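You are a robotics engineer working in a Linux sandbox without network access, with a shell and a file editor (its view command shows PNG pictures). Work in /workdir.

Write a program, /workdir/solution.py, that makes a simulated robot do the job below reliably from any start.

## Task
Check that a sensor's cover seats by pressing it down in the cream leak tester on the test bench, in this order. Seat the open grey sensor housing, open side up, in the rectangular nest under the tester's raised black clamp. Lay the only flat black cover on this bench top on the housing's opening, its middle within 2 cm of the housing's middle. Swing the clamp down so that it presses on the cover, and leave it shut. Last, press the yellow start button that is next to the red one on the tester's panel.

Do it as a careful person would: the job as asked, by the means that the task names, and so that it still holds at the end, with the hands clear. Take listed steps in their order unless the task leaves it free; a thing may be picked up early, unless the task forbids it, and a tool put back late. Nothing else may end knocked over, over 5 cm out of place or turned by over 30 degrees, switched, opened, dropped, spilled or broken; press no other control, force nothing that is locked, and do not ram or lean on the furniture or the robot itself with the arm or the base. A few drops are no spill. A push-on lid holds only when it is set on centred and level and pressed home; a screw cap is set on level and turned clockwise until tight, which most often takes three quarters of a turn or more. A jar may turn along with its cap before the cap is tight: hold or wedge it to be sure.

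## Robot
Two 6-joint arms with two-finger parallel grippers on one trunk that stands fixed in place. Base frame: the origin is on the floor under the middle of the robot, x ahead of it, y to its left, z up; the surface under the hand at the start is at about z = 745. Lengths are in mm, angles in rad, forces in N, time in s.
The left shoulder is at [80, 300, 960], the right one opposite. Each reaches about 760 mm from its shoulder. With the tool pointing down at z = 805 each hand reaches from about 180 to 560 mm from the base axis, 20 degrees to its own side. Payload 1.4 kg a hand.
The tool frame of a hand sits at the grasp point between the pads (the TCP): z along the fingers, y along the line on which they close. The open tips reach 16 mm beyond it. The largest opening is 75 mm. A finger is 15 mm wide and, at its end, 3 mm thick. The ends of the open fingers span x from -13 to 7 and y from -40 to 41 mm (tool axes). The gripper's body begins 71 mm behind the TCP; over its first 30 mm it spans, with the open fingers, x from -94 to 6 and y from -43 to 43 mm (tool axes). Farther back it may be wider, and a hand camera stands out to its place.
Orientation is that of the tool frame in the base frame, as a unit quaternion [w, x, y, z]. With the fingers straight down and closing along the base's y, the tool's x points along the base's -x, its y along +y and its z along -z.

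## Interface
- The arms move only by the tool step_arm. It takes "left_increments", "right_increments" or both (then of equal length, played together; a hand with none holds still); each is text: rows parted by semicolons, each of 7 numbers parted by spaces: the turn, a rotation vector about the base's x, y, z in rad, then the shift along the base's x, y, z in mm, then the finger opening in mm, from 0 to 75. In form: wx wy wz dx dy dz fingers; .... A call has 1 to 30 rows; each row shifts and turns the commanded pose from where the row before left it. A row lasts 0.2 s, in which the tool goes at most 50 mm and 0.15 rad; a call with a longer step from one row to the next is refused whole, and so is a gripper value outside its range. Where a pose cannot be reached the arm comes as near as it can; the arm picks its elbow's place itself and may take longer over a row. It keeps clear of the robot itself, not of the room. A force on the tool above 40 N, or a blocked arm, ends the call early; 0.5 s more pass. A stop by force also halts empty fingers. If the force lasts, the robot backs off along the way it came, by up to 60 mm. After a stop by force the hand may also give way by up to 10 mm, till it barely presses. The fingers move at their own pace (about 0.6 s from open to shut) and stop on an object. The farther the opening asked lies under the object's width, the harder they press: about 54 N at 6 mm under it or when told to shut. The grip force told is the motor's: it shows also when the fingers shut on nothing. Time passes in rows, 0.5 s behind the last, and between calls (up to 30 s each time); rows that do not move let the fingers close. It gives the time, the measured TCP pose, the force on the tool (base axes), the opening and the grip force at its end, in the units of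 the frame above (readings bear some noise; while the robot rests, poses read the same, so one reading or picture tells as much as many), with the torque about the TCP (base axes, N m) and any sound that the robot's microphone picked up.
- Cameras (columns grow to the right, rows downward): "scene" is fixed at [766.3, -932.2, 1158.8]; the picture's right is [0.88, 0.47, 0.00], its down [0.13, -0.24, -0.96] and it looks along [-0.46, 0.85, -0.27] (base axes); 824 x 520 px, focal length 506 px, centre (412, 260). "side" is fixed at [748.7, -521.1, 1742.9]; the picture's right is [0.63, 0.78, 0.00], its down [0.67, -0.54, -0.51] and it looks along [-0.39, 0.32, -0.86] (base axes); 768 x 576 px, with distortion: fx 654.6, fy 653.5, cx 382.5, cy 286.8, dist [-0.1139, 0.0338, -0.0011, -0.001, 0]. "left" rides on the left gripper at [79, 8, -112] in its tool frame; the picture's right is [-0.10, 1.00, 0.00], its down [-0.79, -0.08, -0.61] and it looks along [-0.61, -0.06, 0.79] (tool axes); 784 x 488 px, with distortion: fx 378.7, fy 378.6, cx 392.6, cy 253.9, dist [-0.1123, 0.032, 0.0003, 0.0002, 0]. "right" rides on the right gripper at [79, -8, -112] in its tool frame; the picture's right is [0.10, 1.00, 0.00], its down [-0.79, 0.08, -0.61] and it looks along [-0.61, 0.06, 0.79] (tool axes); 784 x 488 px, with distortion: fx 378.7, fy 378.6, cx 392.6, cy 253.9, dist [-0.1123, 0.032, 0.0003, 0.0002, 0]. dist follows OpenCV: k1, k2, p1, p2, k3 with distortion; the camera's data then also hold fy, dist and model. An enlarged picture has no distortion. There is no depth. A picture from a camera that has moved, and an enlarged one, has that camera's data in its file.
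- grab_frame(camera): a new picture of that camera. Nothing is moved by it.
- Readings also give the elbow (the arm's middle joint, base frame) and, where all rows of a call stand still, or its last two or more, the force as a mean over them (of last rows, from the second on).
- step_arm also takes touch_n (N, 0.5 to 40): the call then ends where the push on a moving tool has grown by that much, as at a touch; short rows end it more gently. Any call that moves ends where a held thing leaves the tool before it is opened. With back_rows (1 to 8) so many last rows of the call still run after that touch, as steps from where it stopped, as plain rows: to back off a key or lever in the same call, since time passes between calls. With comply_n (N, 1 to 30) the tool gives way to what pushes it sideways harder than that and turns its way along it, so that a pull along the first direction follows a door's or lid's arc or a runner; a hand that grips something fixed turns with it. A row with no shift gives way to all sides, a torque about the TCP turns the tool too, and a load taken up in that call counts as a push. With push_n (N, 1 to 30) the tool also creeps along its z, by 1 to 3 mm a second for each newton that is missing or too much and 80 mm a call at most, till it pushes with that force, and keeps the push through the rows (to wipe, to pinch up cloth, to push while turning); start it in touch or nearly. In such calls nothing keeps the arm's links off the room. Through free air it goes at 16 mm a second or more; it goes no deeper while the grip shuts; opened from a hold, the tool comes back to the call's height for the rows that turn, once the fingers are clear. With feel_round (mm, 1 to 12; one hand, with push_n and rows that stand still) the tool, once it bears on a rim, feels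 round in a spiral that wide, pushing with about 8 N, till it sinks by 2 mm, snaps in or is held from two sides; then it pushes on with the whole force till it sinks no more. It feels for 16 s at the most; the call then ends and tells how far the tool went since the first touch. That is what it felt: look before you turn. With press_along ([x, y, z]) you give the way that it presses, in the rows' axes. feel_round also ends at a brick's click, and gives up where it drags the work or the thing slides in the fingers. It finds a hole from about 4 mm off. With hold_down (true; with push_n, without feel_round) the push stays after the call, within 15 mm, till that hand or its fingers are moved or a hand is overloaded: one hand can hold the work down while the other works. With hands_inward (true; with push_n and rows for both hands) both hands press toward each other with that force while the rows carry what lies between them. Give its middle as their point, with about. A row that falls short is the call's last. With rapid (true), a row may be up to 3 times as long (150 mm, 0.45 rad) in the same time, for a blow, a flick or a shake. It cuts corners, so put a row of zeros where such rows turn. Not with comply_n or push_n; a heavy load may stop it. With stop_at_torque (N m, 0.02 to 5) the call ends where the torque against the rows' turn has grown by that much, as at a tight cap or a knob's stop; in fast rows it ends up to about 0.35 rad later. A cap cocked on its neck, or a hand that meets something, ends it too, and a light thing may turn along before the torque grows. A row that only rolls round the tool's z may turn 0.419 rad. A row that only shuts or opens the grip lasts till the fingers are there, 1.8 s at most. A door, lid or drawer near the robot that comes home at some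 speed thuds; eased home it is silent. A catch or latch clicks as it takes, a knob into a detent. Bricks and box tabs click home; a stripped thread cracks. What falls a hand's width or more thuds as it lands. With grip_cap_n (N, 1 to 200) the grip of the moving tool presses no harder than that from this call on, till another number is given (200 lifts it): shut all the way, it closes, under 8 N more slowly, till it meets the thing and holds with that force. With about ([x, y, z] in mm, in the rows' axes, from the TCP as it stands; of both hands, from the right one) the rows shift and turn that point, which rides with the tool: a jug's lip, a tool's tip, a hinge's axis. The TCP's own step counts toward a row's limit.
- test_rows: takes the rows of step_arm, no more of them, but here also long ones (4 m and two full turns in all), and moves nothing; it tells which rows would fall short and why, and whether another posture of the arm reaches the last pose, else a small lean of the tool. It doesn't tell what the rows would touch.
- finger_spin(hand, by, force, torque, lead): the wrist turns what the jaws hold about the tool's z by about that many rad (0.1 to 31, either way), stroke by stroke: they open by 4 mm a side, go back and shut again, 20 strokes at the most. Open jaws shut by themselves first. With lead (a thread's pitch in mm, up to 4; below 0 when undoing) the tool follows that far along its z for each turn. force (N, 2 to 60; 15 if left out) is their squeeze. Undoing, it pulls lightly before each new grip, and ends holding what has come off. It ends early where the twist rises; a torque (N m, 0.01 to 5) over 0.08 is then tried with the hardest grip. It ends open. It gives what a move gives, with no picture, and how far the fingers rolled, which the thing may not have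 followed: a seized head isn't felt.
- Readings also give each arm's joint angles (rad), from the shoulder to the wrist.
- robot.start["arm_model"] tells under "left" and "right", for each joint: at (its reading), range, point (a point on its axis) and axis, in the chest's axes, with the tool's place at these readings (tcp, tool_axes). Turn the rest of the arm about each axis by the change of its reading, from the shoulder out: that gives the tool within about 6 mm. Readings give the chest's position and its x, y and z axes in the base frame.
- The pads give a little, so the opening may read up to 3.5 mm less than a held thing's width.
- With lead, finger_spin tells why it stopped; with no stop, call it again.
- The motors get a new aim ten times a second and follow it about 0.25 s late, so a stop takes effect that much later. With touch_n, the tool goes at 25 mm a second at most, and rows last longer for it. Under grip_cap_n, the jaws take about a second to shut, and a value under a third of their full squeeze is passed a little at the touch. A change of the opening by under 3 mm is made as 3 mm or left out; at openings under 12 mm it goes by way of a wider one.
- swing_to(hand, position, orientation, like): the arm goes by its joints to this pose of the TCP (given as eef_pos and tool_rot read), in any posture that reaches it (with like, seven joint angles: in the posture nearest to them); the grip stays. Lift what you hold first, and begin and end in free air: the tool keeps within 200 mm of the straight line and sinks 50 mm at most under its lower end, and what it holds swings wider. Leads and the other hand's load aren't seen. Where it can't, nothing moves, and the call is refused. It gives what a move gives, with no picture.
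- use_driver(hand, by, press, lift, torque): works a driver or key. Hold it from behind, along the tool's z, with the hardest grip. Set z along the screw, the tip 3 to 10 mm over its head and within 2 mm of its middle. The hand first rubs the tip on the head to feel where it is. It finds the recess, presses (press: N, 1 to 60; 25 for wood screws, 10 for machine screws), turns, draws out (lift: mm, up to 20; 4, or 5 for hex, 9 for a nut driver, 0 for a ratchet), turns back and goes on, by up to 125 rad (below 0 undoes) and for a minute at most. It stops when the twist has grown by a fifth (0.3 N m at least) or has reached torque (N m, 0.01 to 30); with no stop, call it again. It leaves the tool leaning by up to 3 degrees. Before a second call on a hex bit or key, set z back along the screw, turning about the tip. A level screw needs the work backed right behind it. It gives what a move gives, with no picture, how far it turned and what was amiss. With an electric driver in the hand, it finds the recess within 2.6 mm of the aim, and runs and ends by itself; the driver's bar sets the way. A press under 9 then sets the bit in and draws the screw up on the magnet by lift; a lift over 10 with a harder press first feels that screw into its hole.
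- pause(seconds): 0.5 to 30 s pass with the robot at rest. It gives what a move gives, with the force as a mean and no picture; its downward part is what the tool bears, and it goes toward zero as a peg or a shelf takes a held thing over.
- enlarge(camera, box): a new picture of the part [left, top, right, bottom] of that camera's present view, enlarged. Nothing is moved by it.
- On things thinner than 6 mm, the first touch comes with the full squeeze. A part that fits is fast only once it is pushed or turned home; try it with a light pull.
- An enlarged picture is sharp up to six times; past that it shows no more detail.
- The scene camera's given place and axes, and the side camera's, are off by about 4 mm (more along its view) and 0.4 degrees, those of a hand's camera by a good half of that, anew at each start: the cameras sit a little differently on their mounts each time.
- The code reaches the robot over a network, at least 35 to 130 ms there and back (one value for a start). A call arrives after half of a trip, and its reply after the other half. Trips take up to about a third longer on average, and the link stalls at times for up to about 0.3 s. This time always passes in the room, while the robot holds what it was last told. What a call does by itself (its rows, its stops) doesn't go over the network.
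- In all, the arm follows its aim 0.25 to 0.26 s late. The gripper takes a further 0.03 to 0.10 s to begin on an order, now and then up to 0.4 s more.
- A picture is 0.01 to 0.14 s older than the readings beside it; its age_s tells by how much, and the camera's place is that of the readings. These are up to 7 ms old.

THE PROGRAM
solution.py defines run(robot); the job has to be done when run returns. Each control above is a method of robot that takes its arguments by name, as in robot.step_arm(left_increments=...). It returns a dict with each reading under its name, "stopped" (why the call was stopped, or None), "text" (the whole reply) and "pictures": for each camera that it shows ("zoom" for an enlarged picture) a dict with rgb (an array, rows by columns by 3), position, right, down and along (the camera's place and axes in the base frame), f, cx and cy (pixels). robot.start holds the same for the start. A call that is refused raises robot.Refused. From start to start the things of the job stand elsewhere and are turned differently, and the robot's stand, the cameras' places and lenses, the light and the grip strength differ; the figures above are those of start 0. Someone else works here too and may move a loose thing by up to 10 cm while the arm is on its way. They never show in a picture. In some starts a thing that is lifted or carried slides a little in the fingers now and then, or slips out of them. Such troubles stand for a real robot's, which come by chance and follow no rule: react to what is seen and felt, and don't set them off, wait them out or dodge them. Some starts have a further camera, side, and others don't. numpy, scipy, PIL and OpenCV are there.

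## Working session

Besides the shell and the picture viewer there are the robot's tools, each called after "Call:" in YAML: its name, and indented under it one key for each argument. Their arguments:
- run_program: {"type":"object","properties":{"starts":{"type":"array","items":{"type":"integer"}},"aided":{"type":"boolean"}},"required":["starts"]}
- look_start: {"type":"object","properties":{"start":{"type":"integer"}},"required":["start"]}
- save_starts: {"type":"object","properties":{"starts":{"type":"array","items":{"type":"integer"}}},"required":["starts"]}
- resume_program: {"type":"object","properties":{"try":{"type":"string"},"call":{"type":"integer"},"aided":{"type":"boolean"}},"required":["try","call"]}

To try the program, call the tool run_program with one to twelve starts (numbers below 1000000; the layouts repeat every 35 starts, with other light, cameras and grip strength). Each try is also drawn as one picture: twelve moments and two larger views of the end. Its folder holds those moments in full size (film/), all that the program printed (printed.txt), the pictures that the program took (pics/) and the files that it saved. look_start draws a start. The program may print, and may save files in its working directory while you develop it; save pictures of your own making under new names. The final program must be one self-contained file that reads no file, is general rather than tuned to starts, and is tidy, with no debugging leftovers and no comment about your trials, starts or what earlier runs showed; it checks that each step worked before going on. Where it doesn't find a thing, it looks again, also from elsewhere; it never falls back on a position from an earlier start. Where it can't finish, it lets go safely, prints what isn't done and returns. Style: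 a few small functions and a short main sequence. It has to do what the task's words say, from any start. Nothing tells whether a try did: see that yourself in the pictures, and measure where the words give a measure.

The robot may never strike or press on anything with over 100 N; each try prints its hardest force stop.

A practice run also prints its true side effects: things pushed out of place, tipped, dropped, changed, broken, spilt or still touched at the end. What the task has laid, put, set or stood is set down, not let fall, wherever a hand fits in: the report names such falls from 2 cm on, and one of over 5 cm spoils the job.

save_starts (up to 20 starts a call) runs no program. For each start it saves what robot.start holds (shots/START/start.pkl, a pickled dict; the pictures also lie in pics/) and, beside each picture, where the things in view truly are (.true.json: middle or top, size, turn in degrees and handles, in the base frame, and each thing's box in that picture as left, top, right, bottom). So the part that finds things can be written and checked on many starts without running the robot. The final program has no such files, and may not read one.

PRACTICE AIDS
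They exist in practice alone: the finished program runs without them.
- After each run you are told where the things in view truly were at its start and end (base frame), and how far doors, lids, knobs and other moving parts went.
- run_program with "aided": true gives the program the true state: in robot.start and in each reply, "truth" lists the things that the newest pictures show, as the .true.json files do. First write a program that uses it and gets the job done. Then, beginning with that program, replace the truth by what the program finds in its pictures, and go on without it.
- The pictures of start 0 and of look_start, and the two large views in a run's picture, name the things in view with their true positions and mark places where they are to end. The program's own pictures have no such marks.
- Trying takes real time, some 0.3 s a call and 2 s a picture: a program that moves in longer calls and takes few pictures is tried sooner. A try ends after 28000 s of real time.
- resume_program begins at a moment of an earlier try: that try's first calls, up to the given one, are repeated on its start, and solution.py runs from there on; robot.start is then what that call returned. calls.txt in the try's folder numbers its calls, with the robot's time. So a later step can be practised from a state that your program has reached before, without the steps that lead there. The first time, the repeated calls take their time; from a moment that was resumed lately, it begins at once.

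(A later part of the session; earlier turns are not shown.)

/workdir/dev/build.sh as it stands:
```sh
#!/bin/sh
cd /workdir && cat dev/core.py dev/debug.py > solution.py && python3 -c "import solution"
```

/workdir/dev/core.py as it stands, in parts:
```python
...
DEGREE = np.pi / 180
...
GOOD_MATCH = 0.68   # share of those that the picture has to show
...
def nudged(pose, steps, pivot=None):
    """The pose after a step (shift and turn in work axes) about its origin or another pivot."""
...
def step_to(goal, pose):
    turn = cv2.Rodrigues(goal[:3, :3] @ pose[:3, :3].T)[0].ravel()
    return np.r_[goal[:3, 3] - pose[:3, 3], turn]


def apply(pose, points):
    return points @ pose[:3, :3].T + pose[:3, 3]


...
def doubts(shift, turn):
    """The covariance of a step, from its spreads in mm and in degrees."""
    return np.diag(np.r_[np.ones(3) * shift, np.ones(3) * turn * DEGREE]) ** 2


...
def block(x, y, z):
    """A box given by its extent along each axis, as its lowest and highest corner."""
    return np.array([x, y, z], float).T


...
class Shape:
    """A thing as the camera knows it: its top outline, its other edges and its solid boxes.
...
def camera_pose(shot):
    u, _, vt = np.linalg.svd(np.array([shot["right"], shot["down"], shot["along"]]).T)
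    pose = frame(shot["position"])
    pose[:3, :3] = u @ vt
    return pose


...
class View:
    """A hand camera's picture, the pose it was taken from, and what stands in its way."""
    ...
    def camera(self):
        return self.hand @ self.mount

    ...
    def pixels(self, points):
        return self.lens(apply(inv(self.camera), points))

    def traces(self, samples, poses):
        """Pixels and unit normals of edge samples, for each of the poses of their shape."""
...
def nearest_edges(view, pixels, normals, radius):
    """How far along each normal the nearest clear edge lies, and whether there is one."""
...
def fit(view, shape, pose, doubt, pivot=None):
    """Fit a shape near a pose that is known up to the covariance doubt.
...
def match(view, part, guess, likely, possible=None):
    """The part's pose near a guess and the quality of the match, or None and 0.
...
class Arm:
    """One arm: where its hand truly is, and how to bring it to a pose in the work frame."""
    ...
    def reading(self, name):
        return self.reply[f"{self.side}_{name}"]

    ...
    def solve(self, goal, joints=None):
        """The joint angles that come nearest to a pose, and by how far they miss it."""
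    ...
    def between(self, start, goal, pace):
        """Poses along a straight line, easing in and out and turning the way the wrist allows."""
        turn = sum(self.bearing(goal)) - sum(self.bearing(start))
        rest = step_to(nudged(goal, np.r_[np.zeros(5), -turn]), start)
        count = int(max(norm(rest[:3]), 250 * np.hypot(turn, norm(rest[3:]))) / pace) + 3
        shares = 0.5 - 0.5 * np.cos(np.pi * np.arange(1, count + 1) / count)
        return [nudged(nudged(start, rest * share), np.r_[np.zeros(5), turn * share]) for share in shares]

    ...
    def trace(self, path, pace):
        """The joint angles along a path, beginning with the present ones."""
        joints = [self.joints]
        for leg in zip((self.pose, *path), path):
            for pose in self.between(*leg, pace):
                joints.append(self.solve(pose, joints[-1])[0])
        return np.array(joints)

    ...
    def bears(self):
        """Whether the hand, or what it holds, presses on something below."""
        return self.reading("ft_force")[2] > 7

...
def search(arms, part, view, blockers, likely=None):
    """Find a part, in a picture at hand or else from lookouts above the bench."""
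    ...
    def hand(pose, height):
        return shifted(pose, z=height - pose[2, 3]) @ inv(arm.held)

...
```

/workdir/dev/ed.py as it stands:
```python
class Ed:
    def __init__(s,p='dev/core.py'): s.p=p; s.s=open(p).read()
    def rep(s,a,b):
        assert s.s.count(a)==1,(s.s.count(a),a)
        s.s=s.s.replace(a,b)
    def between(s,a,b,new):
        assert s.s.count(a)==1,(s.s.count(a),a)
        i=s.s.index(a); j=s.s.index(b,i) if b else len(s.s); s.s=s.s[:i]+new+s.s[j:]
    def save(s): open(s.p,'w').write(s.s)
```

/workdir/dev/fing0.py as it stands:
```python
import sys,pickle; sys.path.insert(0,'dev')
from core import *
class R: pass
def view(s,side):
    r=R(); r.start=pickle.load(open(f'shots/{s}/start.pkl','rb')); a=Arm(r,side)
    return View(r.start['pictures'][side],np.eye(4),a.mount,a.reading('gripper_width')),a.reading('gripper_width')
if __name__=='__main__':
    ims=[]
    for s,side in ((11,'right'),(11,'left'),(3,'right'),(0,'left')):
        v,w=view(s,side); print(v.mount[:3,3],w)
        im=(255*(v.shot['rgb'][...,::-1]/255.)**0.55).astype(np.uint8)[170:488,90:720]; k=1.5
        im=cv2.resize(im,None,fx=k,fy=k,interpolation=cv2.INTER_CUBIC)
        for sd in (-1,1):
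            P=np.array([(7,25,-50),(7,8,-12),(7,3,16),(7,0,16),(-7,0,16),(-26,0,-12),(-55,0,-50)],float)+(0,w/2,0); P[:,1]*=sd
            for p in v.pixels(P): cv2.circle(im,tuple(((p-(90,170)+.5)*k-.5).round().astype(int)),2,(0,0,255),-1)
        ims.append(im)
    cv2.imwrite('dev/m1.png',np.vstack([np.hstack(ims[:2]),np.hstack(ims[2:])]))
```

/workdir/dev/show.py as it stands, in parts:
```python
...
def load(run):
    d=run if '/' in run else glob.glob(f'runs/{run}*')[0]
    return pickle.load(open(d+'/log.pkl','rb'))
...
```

View /workdir/dev/m1.png

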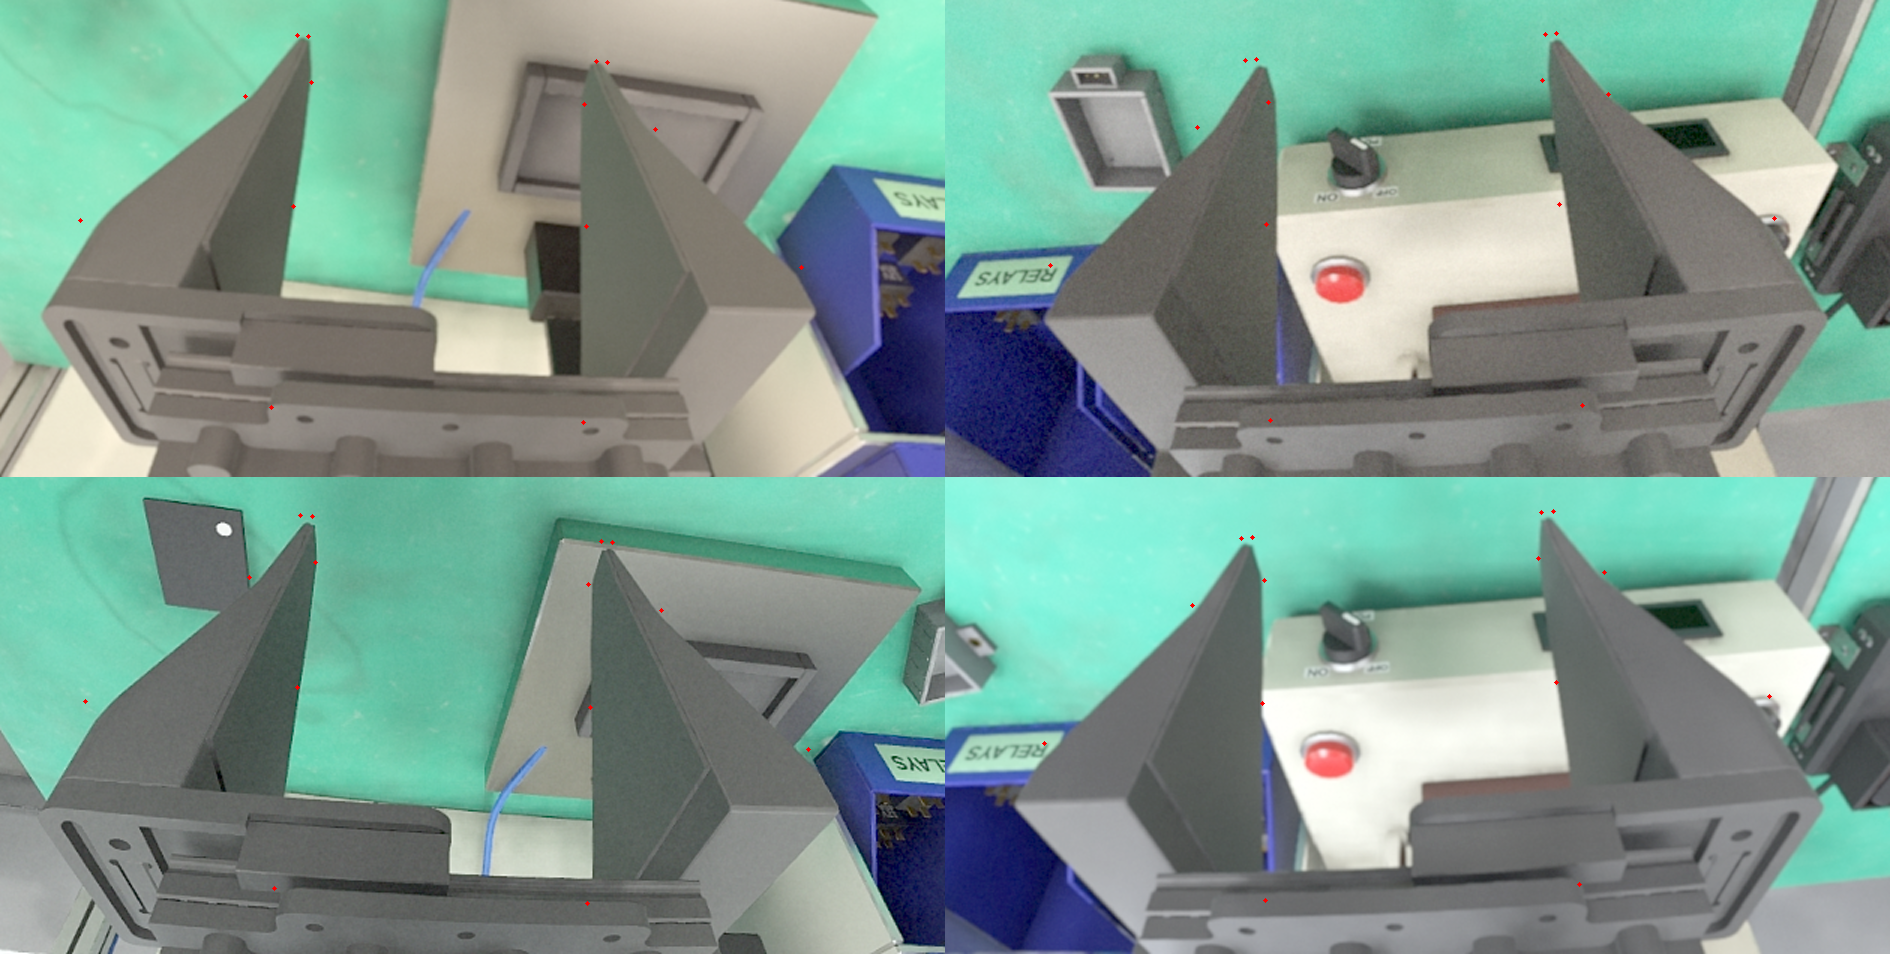

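```bash
cd /workdir; cat > dev/fing1.py <<'E'
import sys,pickle; sys.path.insert(0,'dev')
from core import *
from fing0 import view
from scipy.optimize import least_squares
np.set_printoptions(precision=2,suppress=True,linewidth=200)
# outline of one finger, from the outer knee over the tip to the far inner edge
G0=np.array([(6,23,-48),(6,7.5,-12),(5,2.6,15),(5,0,15),(-7,0,16),(-26,0,-12),(-46,0,-38)],float)
def edges(G,w):
    out=[]
    for sd in (-1,1):
        P=(G+(0,w/2,0))*(1,sd,1); out+=list(zip(P,P[1:]))
    return out
def shape(G,w): return Shape('fingers',edges(G,w),[],[block((-94,6),(-43,43),(-101,-71))],1.5)
V=[]
for s in range(40):
    for side in ('right','left'):
        v,w=view(s,side); v.free[:]=1; V.append((s,side,v,w))
def doubt(v):
    R=np.kron(np.eye(2),v.mount[:3,:3]); return R@doubts((2,2,3.5),0.25)@R.T
G=G0.copy()
SH=np.linspace(0.08,0.92,12)
def pts(G,w):
    E=edges(G,w); keep=[]
    for a,b in E:
        sh=SH if norm(b-a)>5 else np.array([.35,.5,.65])
        keep+=[(a+(b-a)*t,(b-a)/norm(b-a)) for t in sh]
    return np.array(keep)
poses=[fit(v,shape(G,w),np.eye(4),doubt(v),v.mount[:3,3])[0] for s,side,v,w in V]
steps=[np.r_[apply(p,V[i][2].mount[:3,3])-V[i][2].mount[:3,3],step_to(p,np.eye(4))[3:]] for i,p in enumerate(poses)]
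free=np.ones(G.shape,bool); free[3:,1]=False
for it,radius in enumerate((6,5,4,3,3,2,2,2)):
    H=np.zeros((free.sum(),)*2); b=np.zeros(free.sum()); keep=[]; res=[]
    for (s,side,v,w),st in zip(V,steps):
        piv=v.mount[:3,3]
        def proj(G,st): return v.pixels(apply(nudged(np.eye(4),st,piv),pts(G,w)[:,0]))
        px,nm=v.traces(pts(G,w).astype(np.float32),nudged(np.eye(4),st,piv))
        away,found=nearest_edges(v,px,nm,radius); p0=proj(G,st)
        Js=np.array([((proj(G,st+e*1e-4)-p0)*nm).sum(1)/1e-4 for e in np.eye(6)]).T
        Jg=[]
        for idx in np.argwhere(free):
            g=G.copy(); g[tuple(idx)]+=1e-3; Jg.append(((proj(g,st)-p0)*nm).sum(1)/1e-3)
        Jg=np.array(Jg).T; W=found/(1+(away/(radius/3))**2)/1.0
        P=inv(doubt(v)); A=Js.T@(W[:,None]*Js)+P; B=Js.T@(W[:,None]*Jg); r=Js.T@(W*away)-P@st
        H+=Jg.T@(W[:,None]*Jg)-B.T@inv(A)@B; b+=Jg.T@(W*away)-B.T@inv(A)@r; keep.append((A,B,r)); res.append(away[found])
    sig=np.full(G.shape,3.0); sig[[0,-1],2]=0.05; Pg=np.diag(1/sig[free]**2)
    dg=np.linalg.solve(H+Pg,b-Pg@(G-G0)[free]); G[free]+=dg
    steps=[st+inv(A)@(r-B@dg) for st,(A,B,r) in zip(steps,keep)]
    print(it,'median abs px',np.median(abs(np.concatenate(res))))
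print(G)
S=np.array([np.kron(np.eye(2),v.mount[:3,:3]).T@st for (s,side,v,w),st in zip(V,steps)]); S[:,3:]/=DEGREE
for k in (0,1): print('mean',S[k::2].mean(0),'sd',S[k::2].std(0))
for i in (22,23,28,29,20): print(V[i][:2],steps[i][:3])
pickle.dump((G,steps),open('dev/fing.pkl','wb'))
ims=[]
for i in (22,23,6,1):
    s,side,v,w=V[i]; k=1.5
    im=cv2.resize((255*(v.shot['rgb'][...,::-1]/255.)**0.55).astype(np.uint8)[170:440,90:720],None,fx=k,fy=k,interpolation=cv2.INTER_CUBIC)
    for p in v.pixels(apply(nudged(np.eye(4),steps[i],v.mount[:3,3]),pts(G,w)[:,0])): cv2.circle(im,tuple(((p-(90,170)+.5)*k-.5).round().astype(int)),1,(0,0,255),-1)
    ims.append(im)
cv2.imwrite('dev/m1.png',np.vstack([np.hstack(ims[:2]),np.hstack(ims[2:])]))
E
time python3 dev/fing1.py
```

```text
0 median abs px 0.3592749685049057
1 median abs px 0.1658649444580078
2 median abs px 0.14231841266155243
3 median abs px 0.1325075328350067
4 median abs px 0.12062498927116394
5 median abs px 0.10873245447874069
6 median abs px 0.10438990592956543
7 median abs px 0.10375893861055374
[[  9.78  18.35 -48.  ]
 [  7.86   6.23 -13.61]
 [  6.3    2.35  15.71]
 [  5.17   0.    16.25]
 [ -5.32   0.    16.16]
 [-17.93   0.     1.81]
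 [-43.53   0.   -38.  ]]
mean [ 0.1  -0.17 -0.05 -0.01  0.08  0.17] sd [1.25 1.41 2.78 0.12 0.1  0.17]
mean [ 0.06 -0.07 -0.07 -0.02 -0.14 -0.17] sd [1.54 1.11 2.31 0.14 0.1  0.15]
(11, 'right') [-1.09 -0.32  2.6 ]
(11, 'left') [-1.5   2.13  1.49]
(14, 'right') [-4.58 -2.35  2.5 ]
(14, 'left') [-1.99  3.1   1.98]
(10, 'right') [ 3.46  1.45 -3.38]
real	0m26.525s
user	0m26.132s
sys	0m1.105s
```

View /workdir/dev/m1.png

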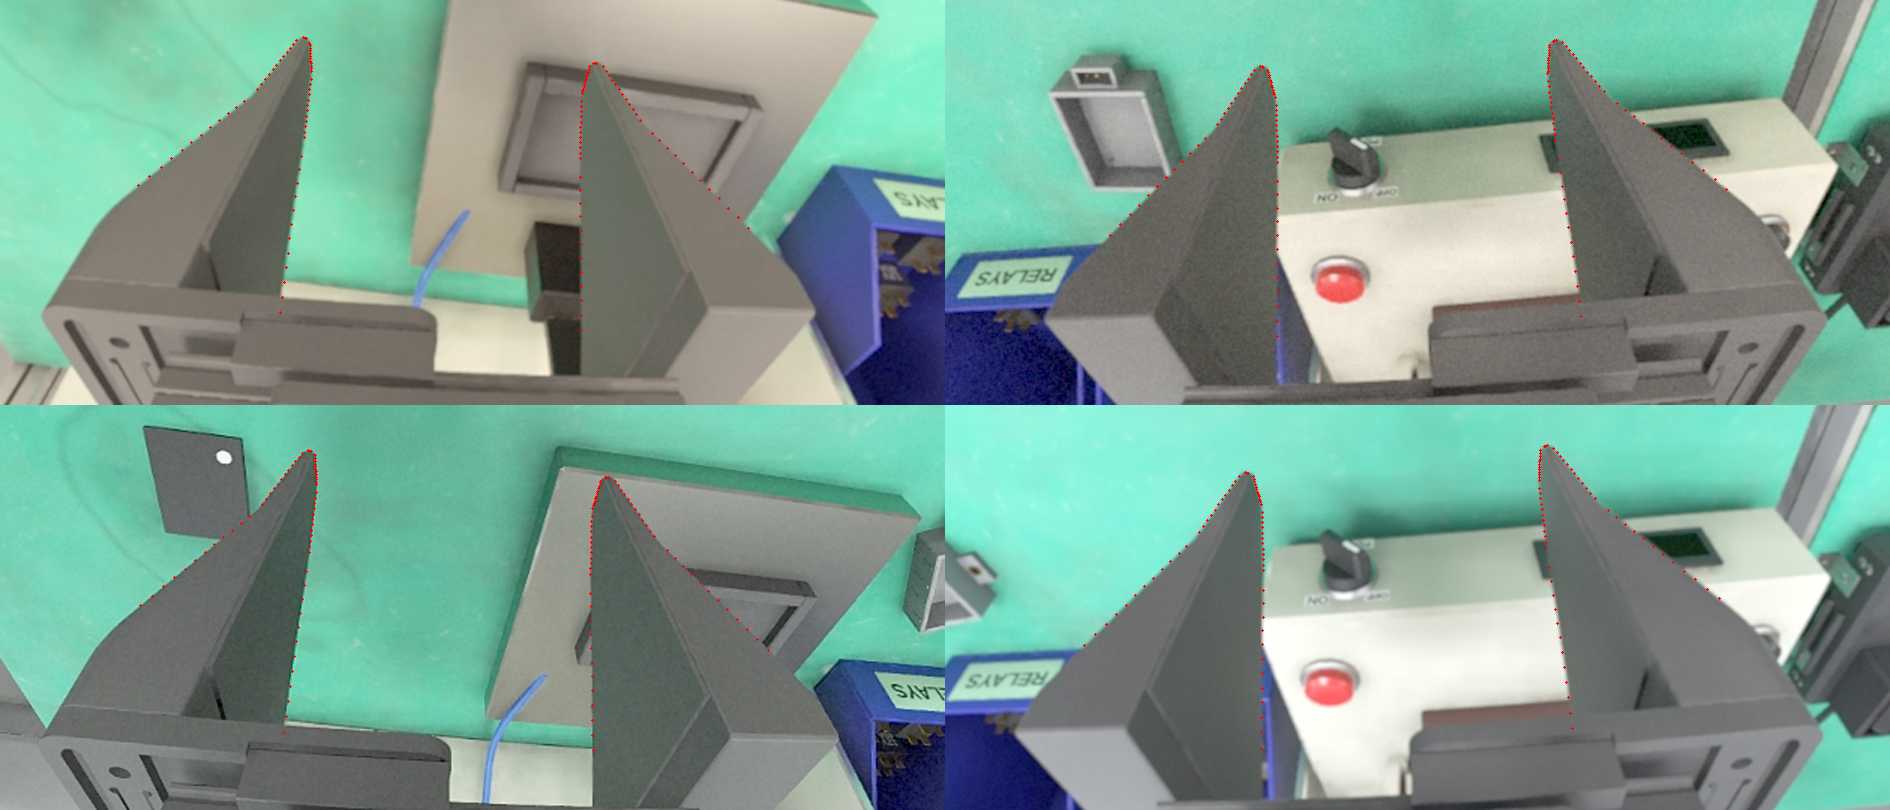

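```bash
cd /workdir; cat > /tmp/e.py <<'E'
import sys; sys.path.insert(0,'dev')
from ed import Ed
e=Ed()
e.rep('''def hand_points(opening):''','''def fingers(opening):
    """The silhouette that the fingers show to their own camera."""
    rim = np.array([(9.8, 18.35, -48), (7.85, 6.25, -13.6), (6.3, 2.35, 15.7), (5.15, 0, 16.25),
                    (-5.3, 0, 16.15), (-17.95, 0, 1.8), (-40.3, 0, -33)]) + (0, opening / 2, 0)
    edges = [edge for side in (rim, rim * (1, -1, 1)) for edge in zip(side, side[1:])]
    return Shape("fingers", edges, [], [block((-94, 6), (-43, 43), (-101, -71))], 2)


def hand_points(opening):''')
e.rep('''def is_mat(colour):''','''def true_mount(shot, mount, opening):
    """The camera's pose on the hand, corrected by where its picture shows the fingers."""
    view = View(shot, np.eye(4), mount, opening)
    view.free[:] = 1
    doubt = doubts((1.5, 1.5, 3), 0.25, mount)
    pose, _, quality = fit(view, fingers(opening), np.eye(4), doubt, mount[:3, 3])
    return inv(pose) @ mount if quality > GOOD_MATCH else mount


def is_mat(colour):''')
e.between('def doubts(','\n\n# ---','''def doubts(shift, turn, axes=np.eye(4)):
    """The covariance of a step, from its spreads in mm and in degrees along a pose's axes."""
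    spread = np.kron(np.eye(2), axes[:3, :3]) * np.r_[np.ones(3) * shift, np.ones(3) * turn * DEGREE]
    return spread @ spread.T
''')
e.rep('''    axes = np.kron(np.eye(2), view.hand[:3, :3])
    sliding = axes @ doubts((7, 1.5, 5), np.array([1.5, 8, 1.5])) @ axes.T
''','''    sliding = doubts((7, 1.5, 5), (1.5, 8, 1.5), view.hand)
''')
e.rep('np.array([0.7, 0.7, 6])','(0.7, 0.7, 6)')
e.rep('''        self.mount = inv(hand) @ camera_pose(robot.start["pictures"][side])
''','''        shot = robot.start["pictures"][side]
        self.mount = true_mount(shot, inv(hand) @ camera_pose(shot), self.reading("gripper_width"))
''')
e.rep('''        if norm(step_to(pose @ grip, view.hand)[:3] * (0.7, 0.7, 1 + sink / 6)) < within:
''','''        strictness = 1 if not sink else 0.5 if arm.bears() else 1.5
        if norm(step_to(pose @ grip, view.hand)[:3] * (0.7, 0.7, strictness)) < within:
''')
e.save()
E
python3 /tmp/e.py; cat > dev/fing2.py <<'E'
import sys,pickle,glob; sys.path.insert(0,'dev')
import core
from core import *
np.set_printoptions(precision=1,suppress=True,linewidth=200)
class R: pass
Q=[]; _f=core.fit
def f(*a):
    r=_f(*a); Q.append(r[2]); return r
core.fit=f
M={}
for s in range(40):
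    r=R(); r.start=pickle.load(open(f'shots/{s}/start.pkl','rb'))
    for side in ('right','left'): M[s,side]=Arm(r,side).mount
print('q',np.sort(Q)[:8]*100)
for d in sorted(glob.glob('runs/015_start*')+glob.glob('runs/019_start*')):
    L=pickle.load(open(d+'/log.pkl','rb')); s=int(d.split('start')[1]); out=[]
    for i,v in enumerate(L['views']):
        if v['by']!='take' or not v['match']: continue
        m=max(v['match'],key=lambda m:m[3])
        t=inv(v['hand'])@m[2]; n=M[s,v['side']]@inv(v['mount'])@t
        if m[5]=='in_hand' or (m[0]=='cover' and t[2,3]<22): out.append(f"{m[0][0]}{'H' if m[5]=='in_hand' else ' '} {t[1:3,3]}->{n[1:3,3]}")
    print(d[5:],' '.join(out[:5]))
E
python3 dev/fing2.py
```

```text
q [88.6 92.3 92.6 93.5 93.7 94.4 94.6 94.9]
015_start0 hH [ 0.9 24.9]->[ 0.1 26.1] c  [ 2.  16.6]->[ 1.2 17.7] cH [ 0.8 16.5]->[ 0.  17.7]
015_start2 hH [-0.8 25.7]->[-0.2 23.3] hH [-0.2 26.6]->[ 0.2 27.2] c  [-5.5 17.5]->[-5.1 18.1] c  [-5.5 17.5]->[-5.1 18.2] c  [-5.4 17.6]->[-5.  18.3]
015_start3 hH [ 0.6 29.9]->[ 0.  30.5] c  [ 2.1 16.7]->[ 1.5 17.3] cH [ 0.7 16.9]->[ 0.1 17.5]
015_start4 hH [-0.1 25.1]->[-0.1 24.8] c  [-0.5 18.1]->[-0.5 17.7] cH [ 0.1 17.9]->[ 0.1 17.6]
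015_start5 hH [-3.6 28.5]->[ 1.3 32.2] hH [-0.5 28.4]->[-0.1 28.5] c  [ 0.8 17.9]->[ 1.3 18. ] cH [-0.5 17.5]->[-0.  17.6]
015_start6 hH [ 0.5 26.6]->[-0.1 29.1] c  [ 0.4 15.6]->[-0.2 18.1] cH [ 0.6 15. ]->[ 0.  17.5]
019_start10 hH [ 2.3 25.9]->[-0.1 29.2] c  [-0.6 14.5]->[-2.9 17.8] cH [ 2.3 14.2]->[ 0.1 17.6]
019_start11 hH [-0.3 26.6]->[ 0.2 24. ] c  [ 0.3 21.3]->[ 0.7 18.6] c  [ 0.2 21.3]->[ 0.7 18.6] c  [ 0.1 21.3]->[ 0.6 18.7] c  [ 0.6 21.2]->[ 1.  18.5]
019_start12 hH [-2.1 27.1]->[-0.  25.9] hH [ 2.  26.8]->[-0.2 25.8] c  [ 0.3 19.3]->[-2.  18.3] c  [ 0.3 19.3]->[-2.  18.3] c  [ 0.3 19.3]->[-2.  18.3]
019_start13 hH [-2.2 24.7]->[-0.2 23.9] hH [ 0.6 30.8]->[ 0.1 32.2] c  [ 1.1 17.5]->[ 0.6 18.8] cH [ 0.4 16.7]->[-0.1 18.1]
019_start14 hH [ 2.9 27.4]->[-0.3 25.6] hH [-2.4 24.1]->[ 0.2 21.9] c  [-1.6 20. ]->[ 1.  17.8] c  [-1.6 20. ]->[ 1.  17.9] c  [-1.6 20.1]->[ 1.  17.9]
019_start7 hH [-0.7 28.4]->[-0.1 27.3] hH [-1.8 27.2]->[-0.  27.9] c  [-1.6 17.4]->[ 0.2 18.1] cH [-1.8 17.3]->[ 0. 18.]
019_start8 hH [-0.8 28.4]->[-0.1 31.5] c  [ 0.9 14.9]->[ 1.6 18. ] cH [-0.8 14.8]->[-0.1 17.9]
019_start9 hH [-0.5 24.8]->[ 0.3 26.1] hH [ 0.2 26.3]->[ 0.1 26.5] c  [ 1.8 17.5]->[ 1.7 17.8] cH [ 0.1 17.1]->[-0.  17.4]
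```

```bash
cd /workdir; cat > /tmp/e.py <<'E'
import sys; sys.path.insert(0,'dev')
from ed import Ed
e=Ed()
e.rep("depth = (0 if part.plain else 11)","depth = (1 if part.plain else 11)")
e.rep("sink = 3 if part.plain","sink = 4 if part.plain")
e.save()
E
python3 /tmp/e.py; sh dev/build.sh
cat > dev/sm.py <<'E'
import sys,re,glob,pickle,numpy as np
for a in sys.argv[1:]:
  for d in sorted(glob.glob(f'runs/{a}*'),key=lambda d:(d[:8],int(d.split('start')[1]))):
    out=[]; nl=0; worst=1; fz=0
    for l in open(d+'/trace.txt'):
        if l.startswith('  look'):
            nl+=1
        m=re.search(r'F \[ *(\S+) +(\S+) +(\S+?) *\]',l)
        if m and 'move' in l: fz=max(fz,float(m[3]))
        m=re.match(r'>> take (\w)\w+ (\w)\w+ \((\S+) (\S+) (\S+) .*?\) \(.*tilt (\S+)\)',l)
        if m: out.append(f"T{m[1]}{m[2]}({float(m[3]):.0f},{float(m[4]):.0f},{float(m[5]):.0f}" +(f" p{float(m[6]):.0f})" if float(m[6]) else ')')); nl=0; fz=0
        if l.startswith('>> put'): out.append('P'); nl=0; fz=0
        if l.startswith('<< take') or l.startswith('<< put'): out[-1]+=f"{nl}"+(f"F{fz:.0f}" if fz>11 else '')+('!' if 'False' in l else '')
        if l.startswith('>> search'): nl=0
        if l.startswith('<< search') and nl: out.append(f's{nl}')
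        if l.startswith('>> swing'): out.append('C')
        if l.startswith('>> press_start'): out.append('B')
        if '!! call' in l and 'click' not in l: out.append(l.strip()[8:70])
        if 'Traceback' in l: out.append('CRASH')
    print(d[5:],' '.join(out))
E
python3 dev/sm.py 015 019
```

```text
015_start0 Trh(-59,185,4)4 P3 Trc(-52,-256,-2 p1)4 P3 C B
015_start2 Tlh(-79,267,-1)4 P3 Trh(-111,244,-1)4 P3 Trc(-133,-211,-1 p0)6F14 P3 C B
015_start3 Trh(-49,166,2 p20)4 P3 Trc(-35,-285,-2 p0)4 P10 C B
015_start4 Trh(-167,115,1)4 P3 Trc(-146,-165,-1 p0)4 P3 C B
015_start5 Tlh(-105,284,-1)2! Tlh(-37,333,-2 p10)4 P3 Trh(-104,177,1)4 P3 Trc(-98,-168,-1 p0)4 P4 C B
015_start6 Trh(-154,99,-0)4 P4 Trc(-154,-318,-2 p0)4 P3 C B
019_start7 Tlh(-63,242,0)4 P3 Trh(-111,175,-1)4 P4 Trc(-126,-267,-1 p0)2! Trc(-73,-229,0 p0)4 P3 C B
019_start8 Trh(-40,186,2 p30)5 P4 Trc(-164,-120,2 p0)4 P3 C B
019_start9 Tlh(-94,214,0)4 P3 Trh(-105,170,-3)4 P3 Trc(-74,-186,-2 p0)4 P3 C B
019_start10 Trh(-170,194,4)2! Trh(-150,131,3)4 P4 Trc(-148,-234,-1 p0)4 P3 C B
019_start11 Trh(-90,336,3 p10)5 P6 s1 Trc(-147,-326,-1 p1)5F20! Trc(-154,-325,5 p1)5F20! Trc(-153,-325,5 p1)5F20! Trc(-152,-325,5 p1)5F13! Trc(-153,-326,5 p1)5F18! Trc(-153,-326,5 p1)5F19! Trc(-153,-326,5 p1)5F19! Trc(-152,-325,5 p1)5F17!
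019_start12 Tlh(-74,252,2)4 P3 Trh(-111,170,-0)4 P3 Trc(-70,-264,-1 p1)6F12 P6 C B
019_start13 Trh(-100,202,0 p10)2! Tlh(-118,270,5)4 P3 Trh(-109,176,-0 p10)5 P6 Trc(-76,-216,-2 p1)4 P4 C B
019_start14 Tlh(-138,264,-1)4 P3 Trh(-110,211,1)4 P4 s1 Trc(-29,-153,-1 p1)6F13 P5 C B
```

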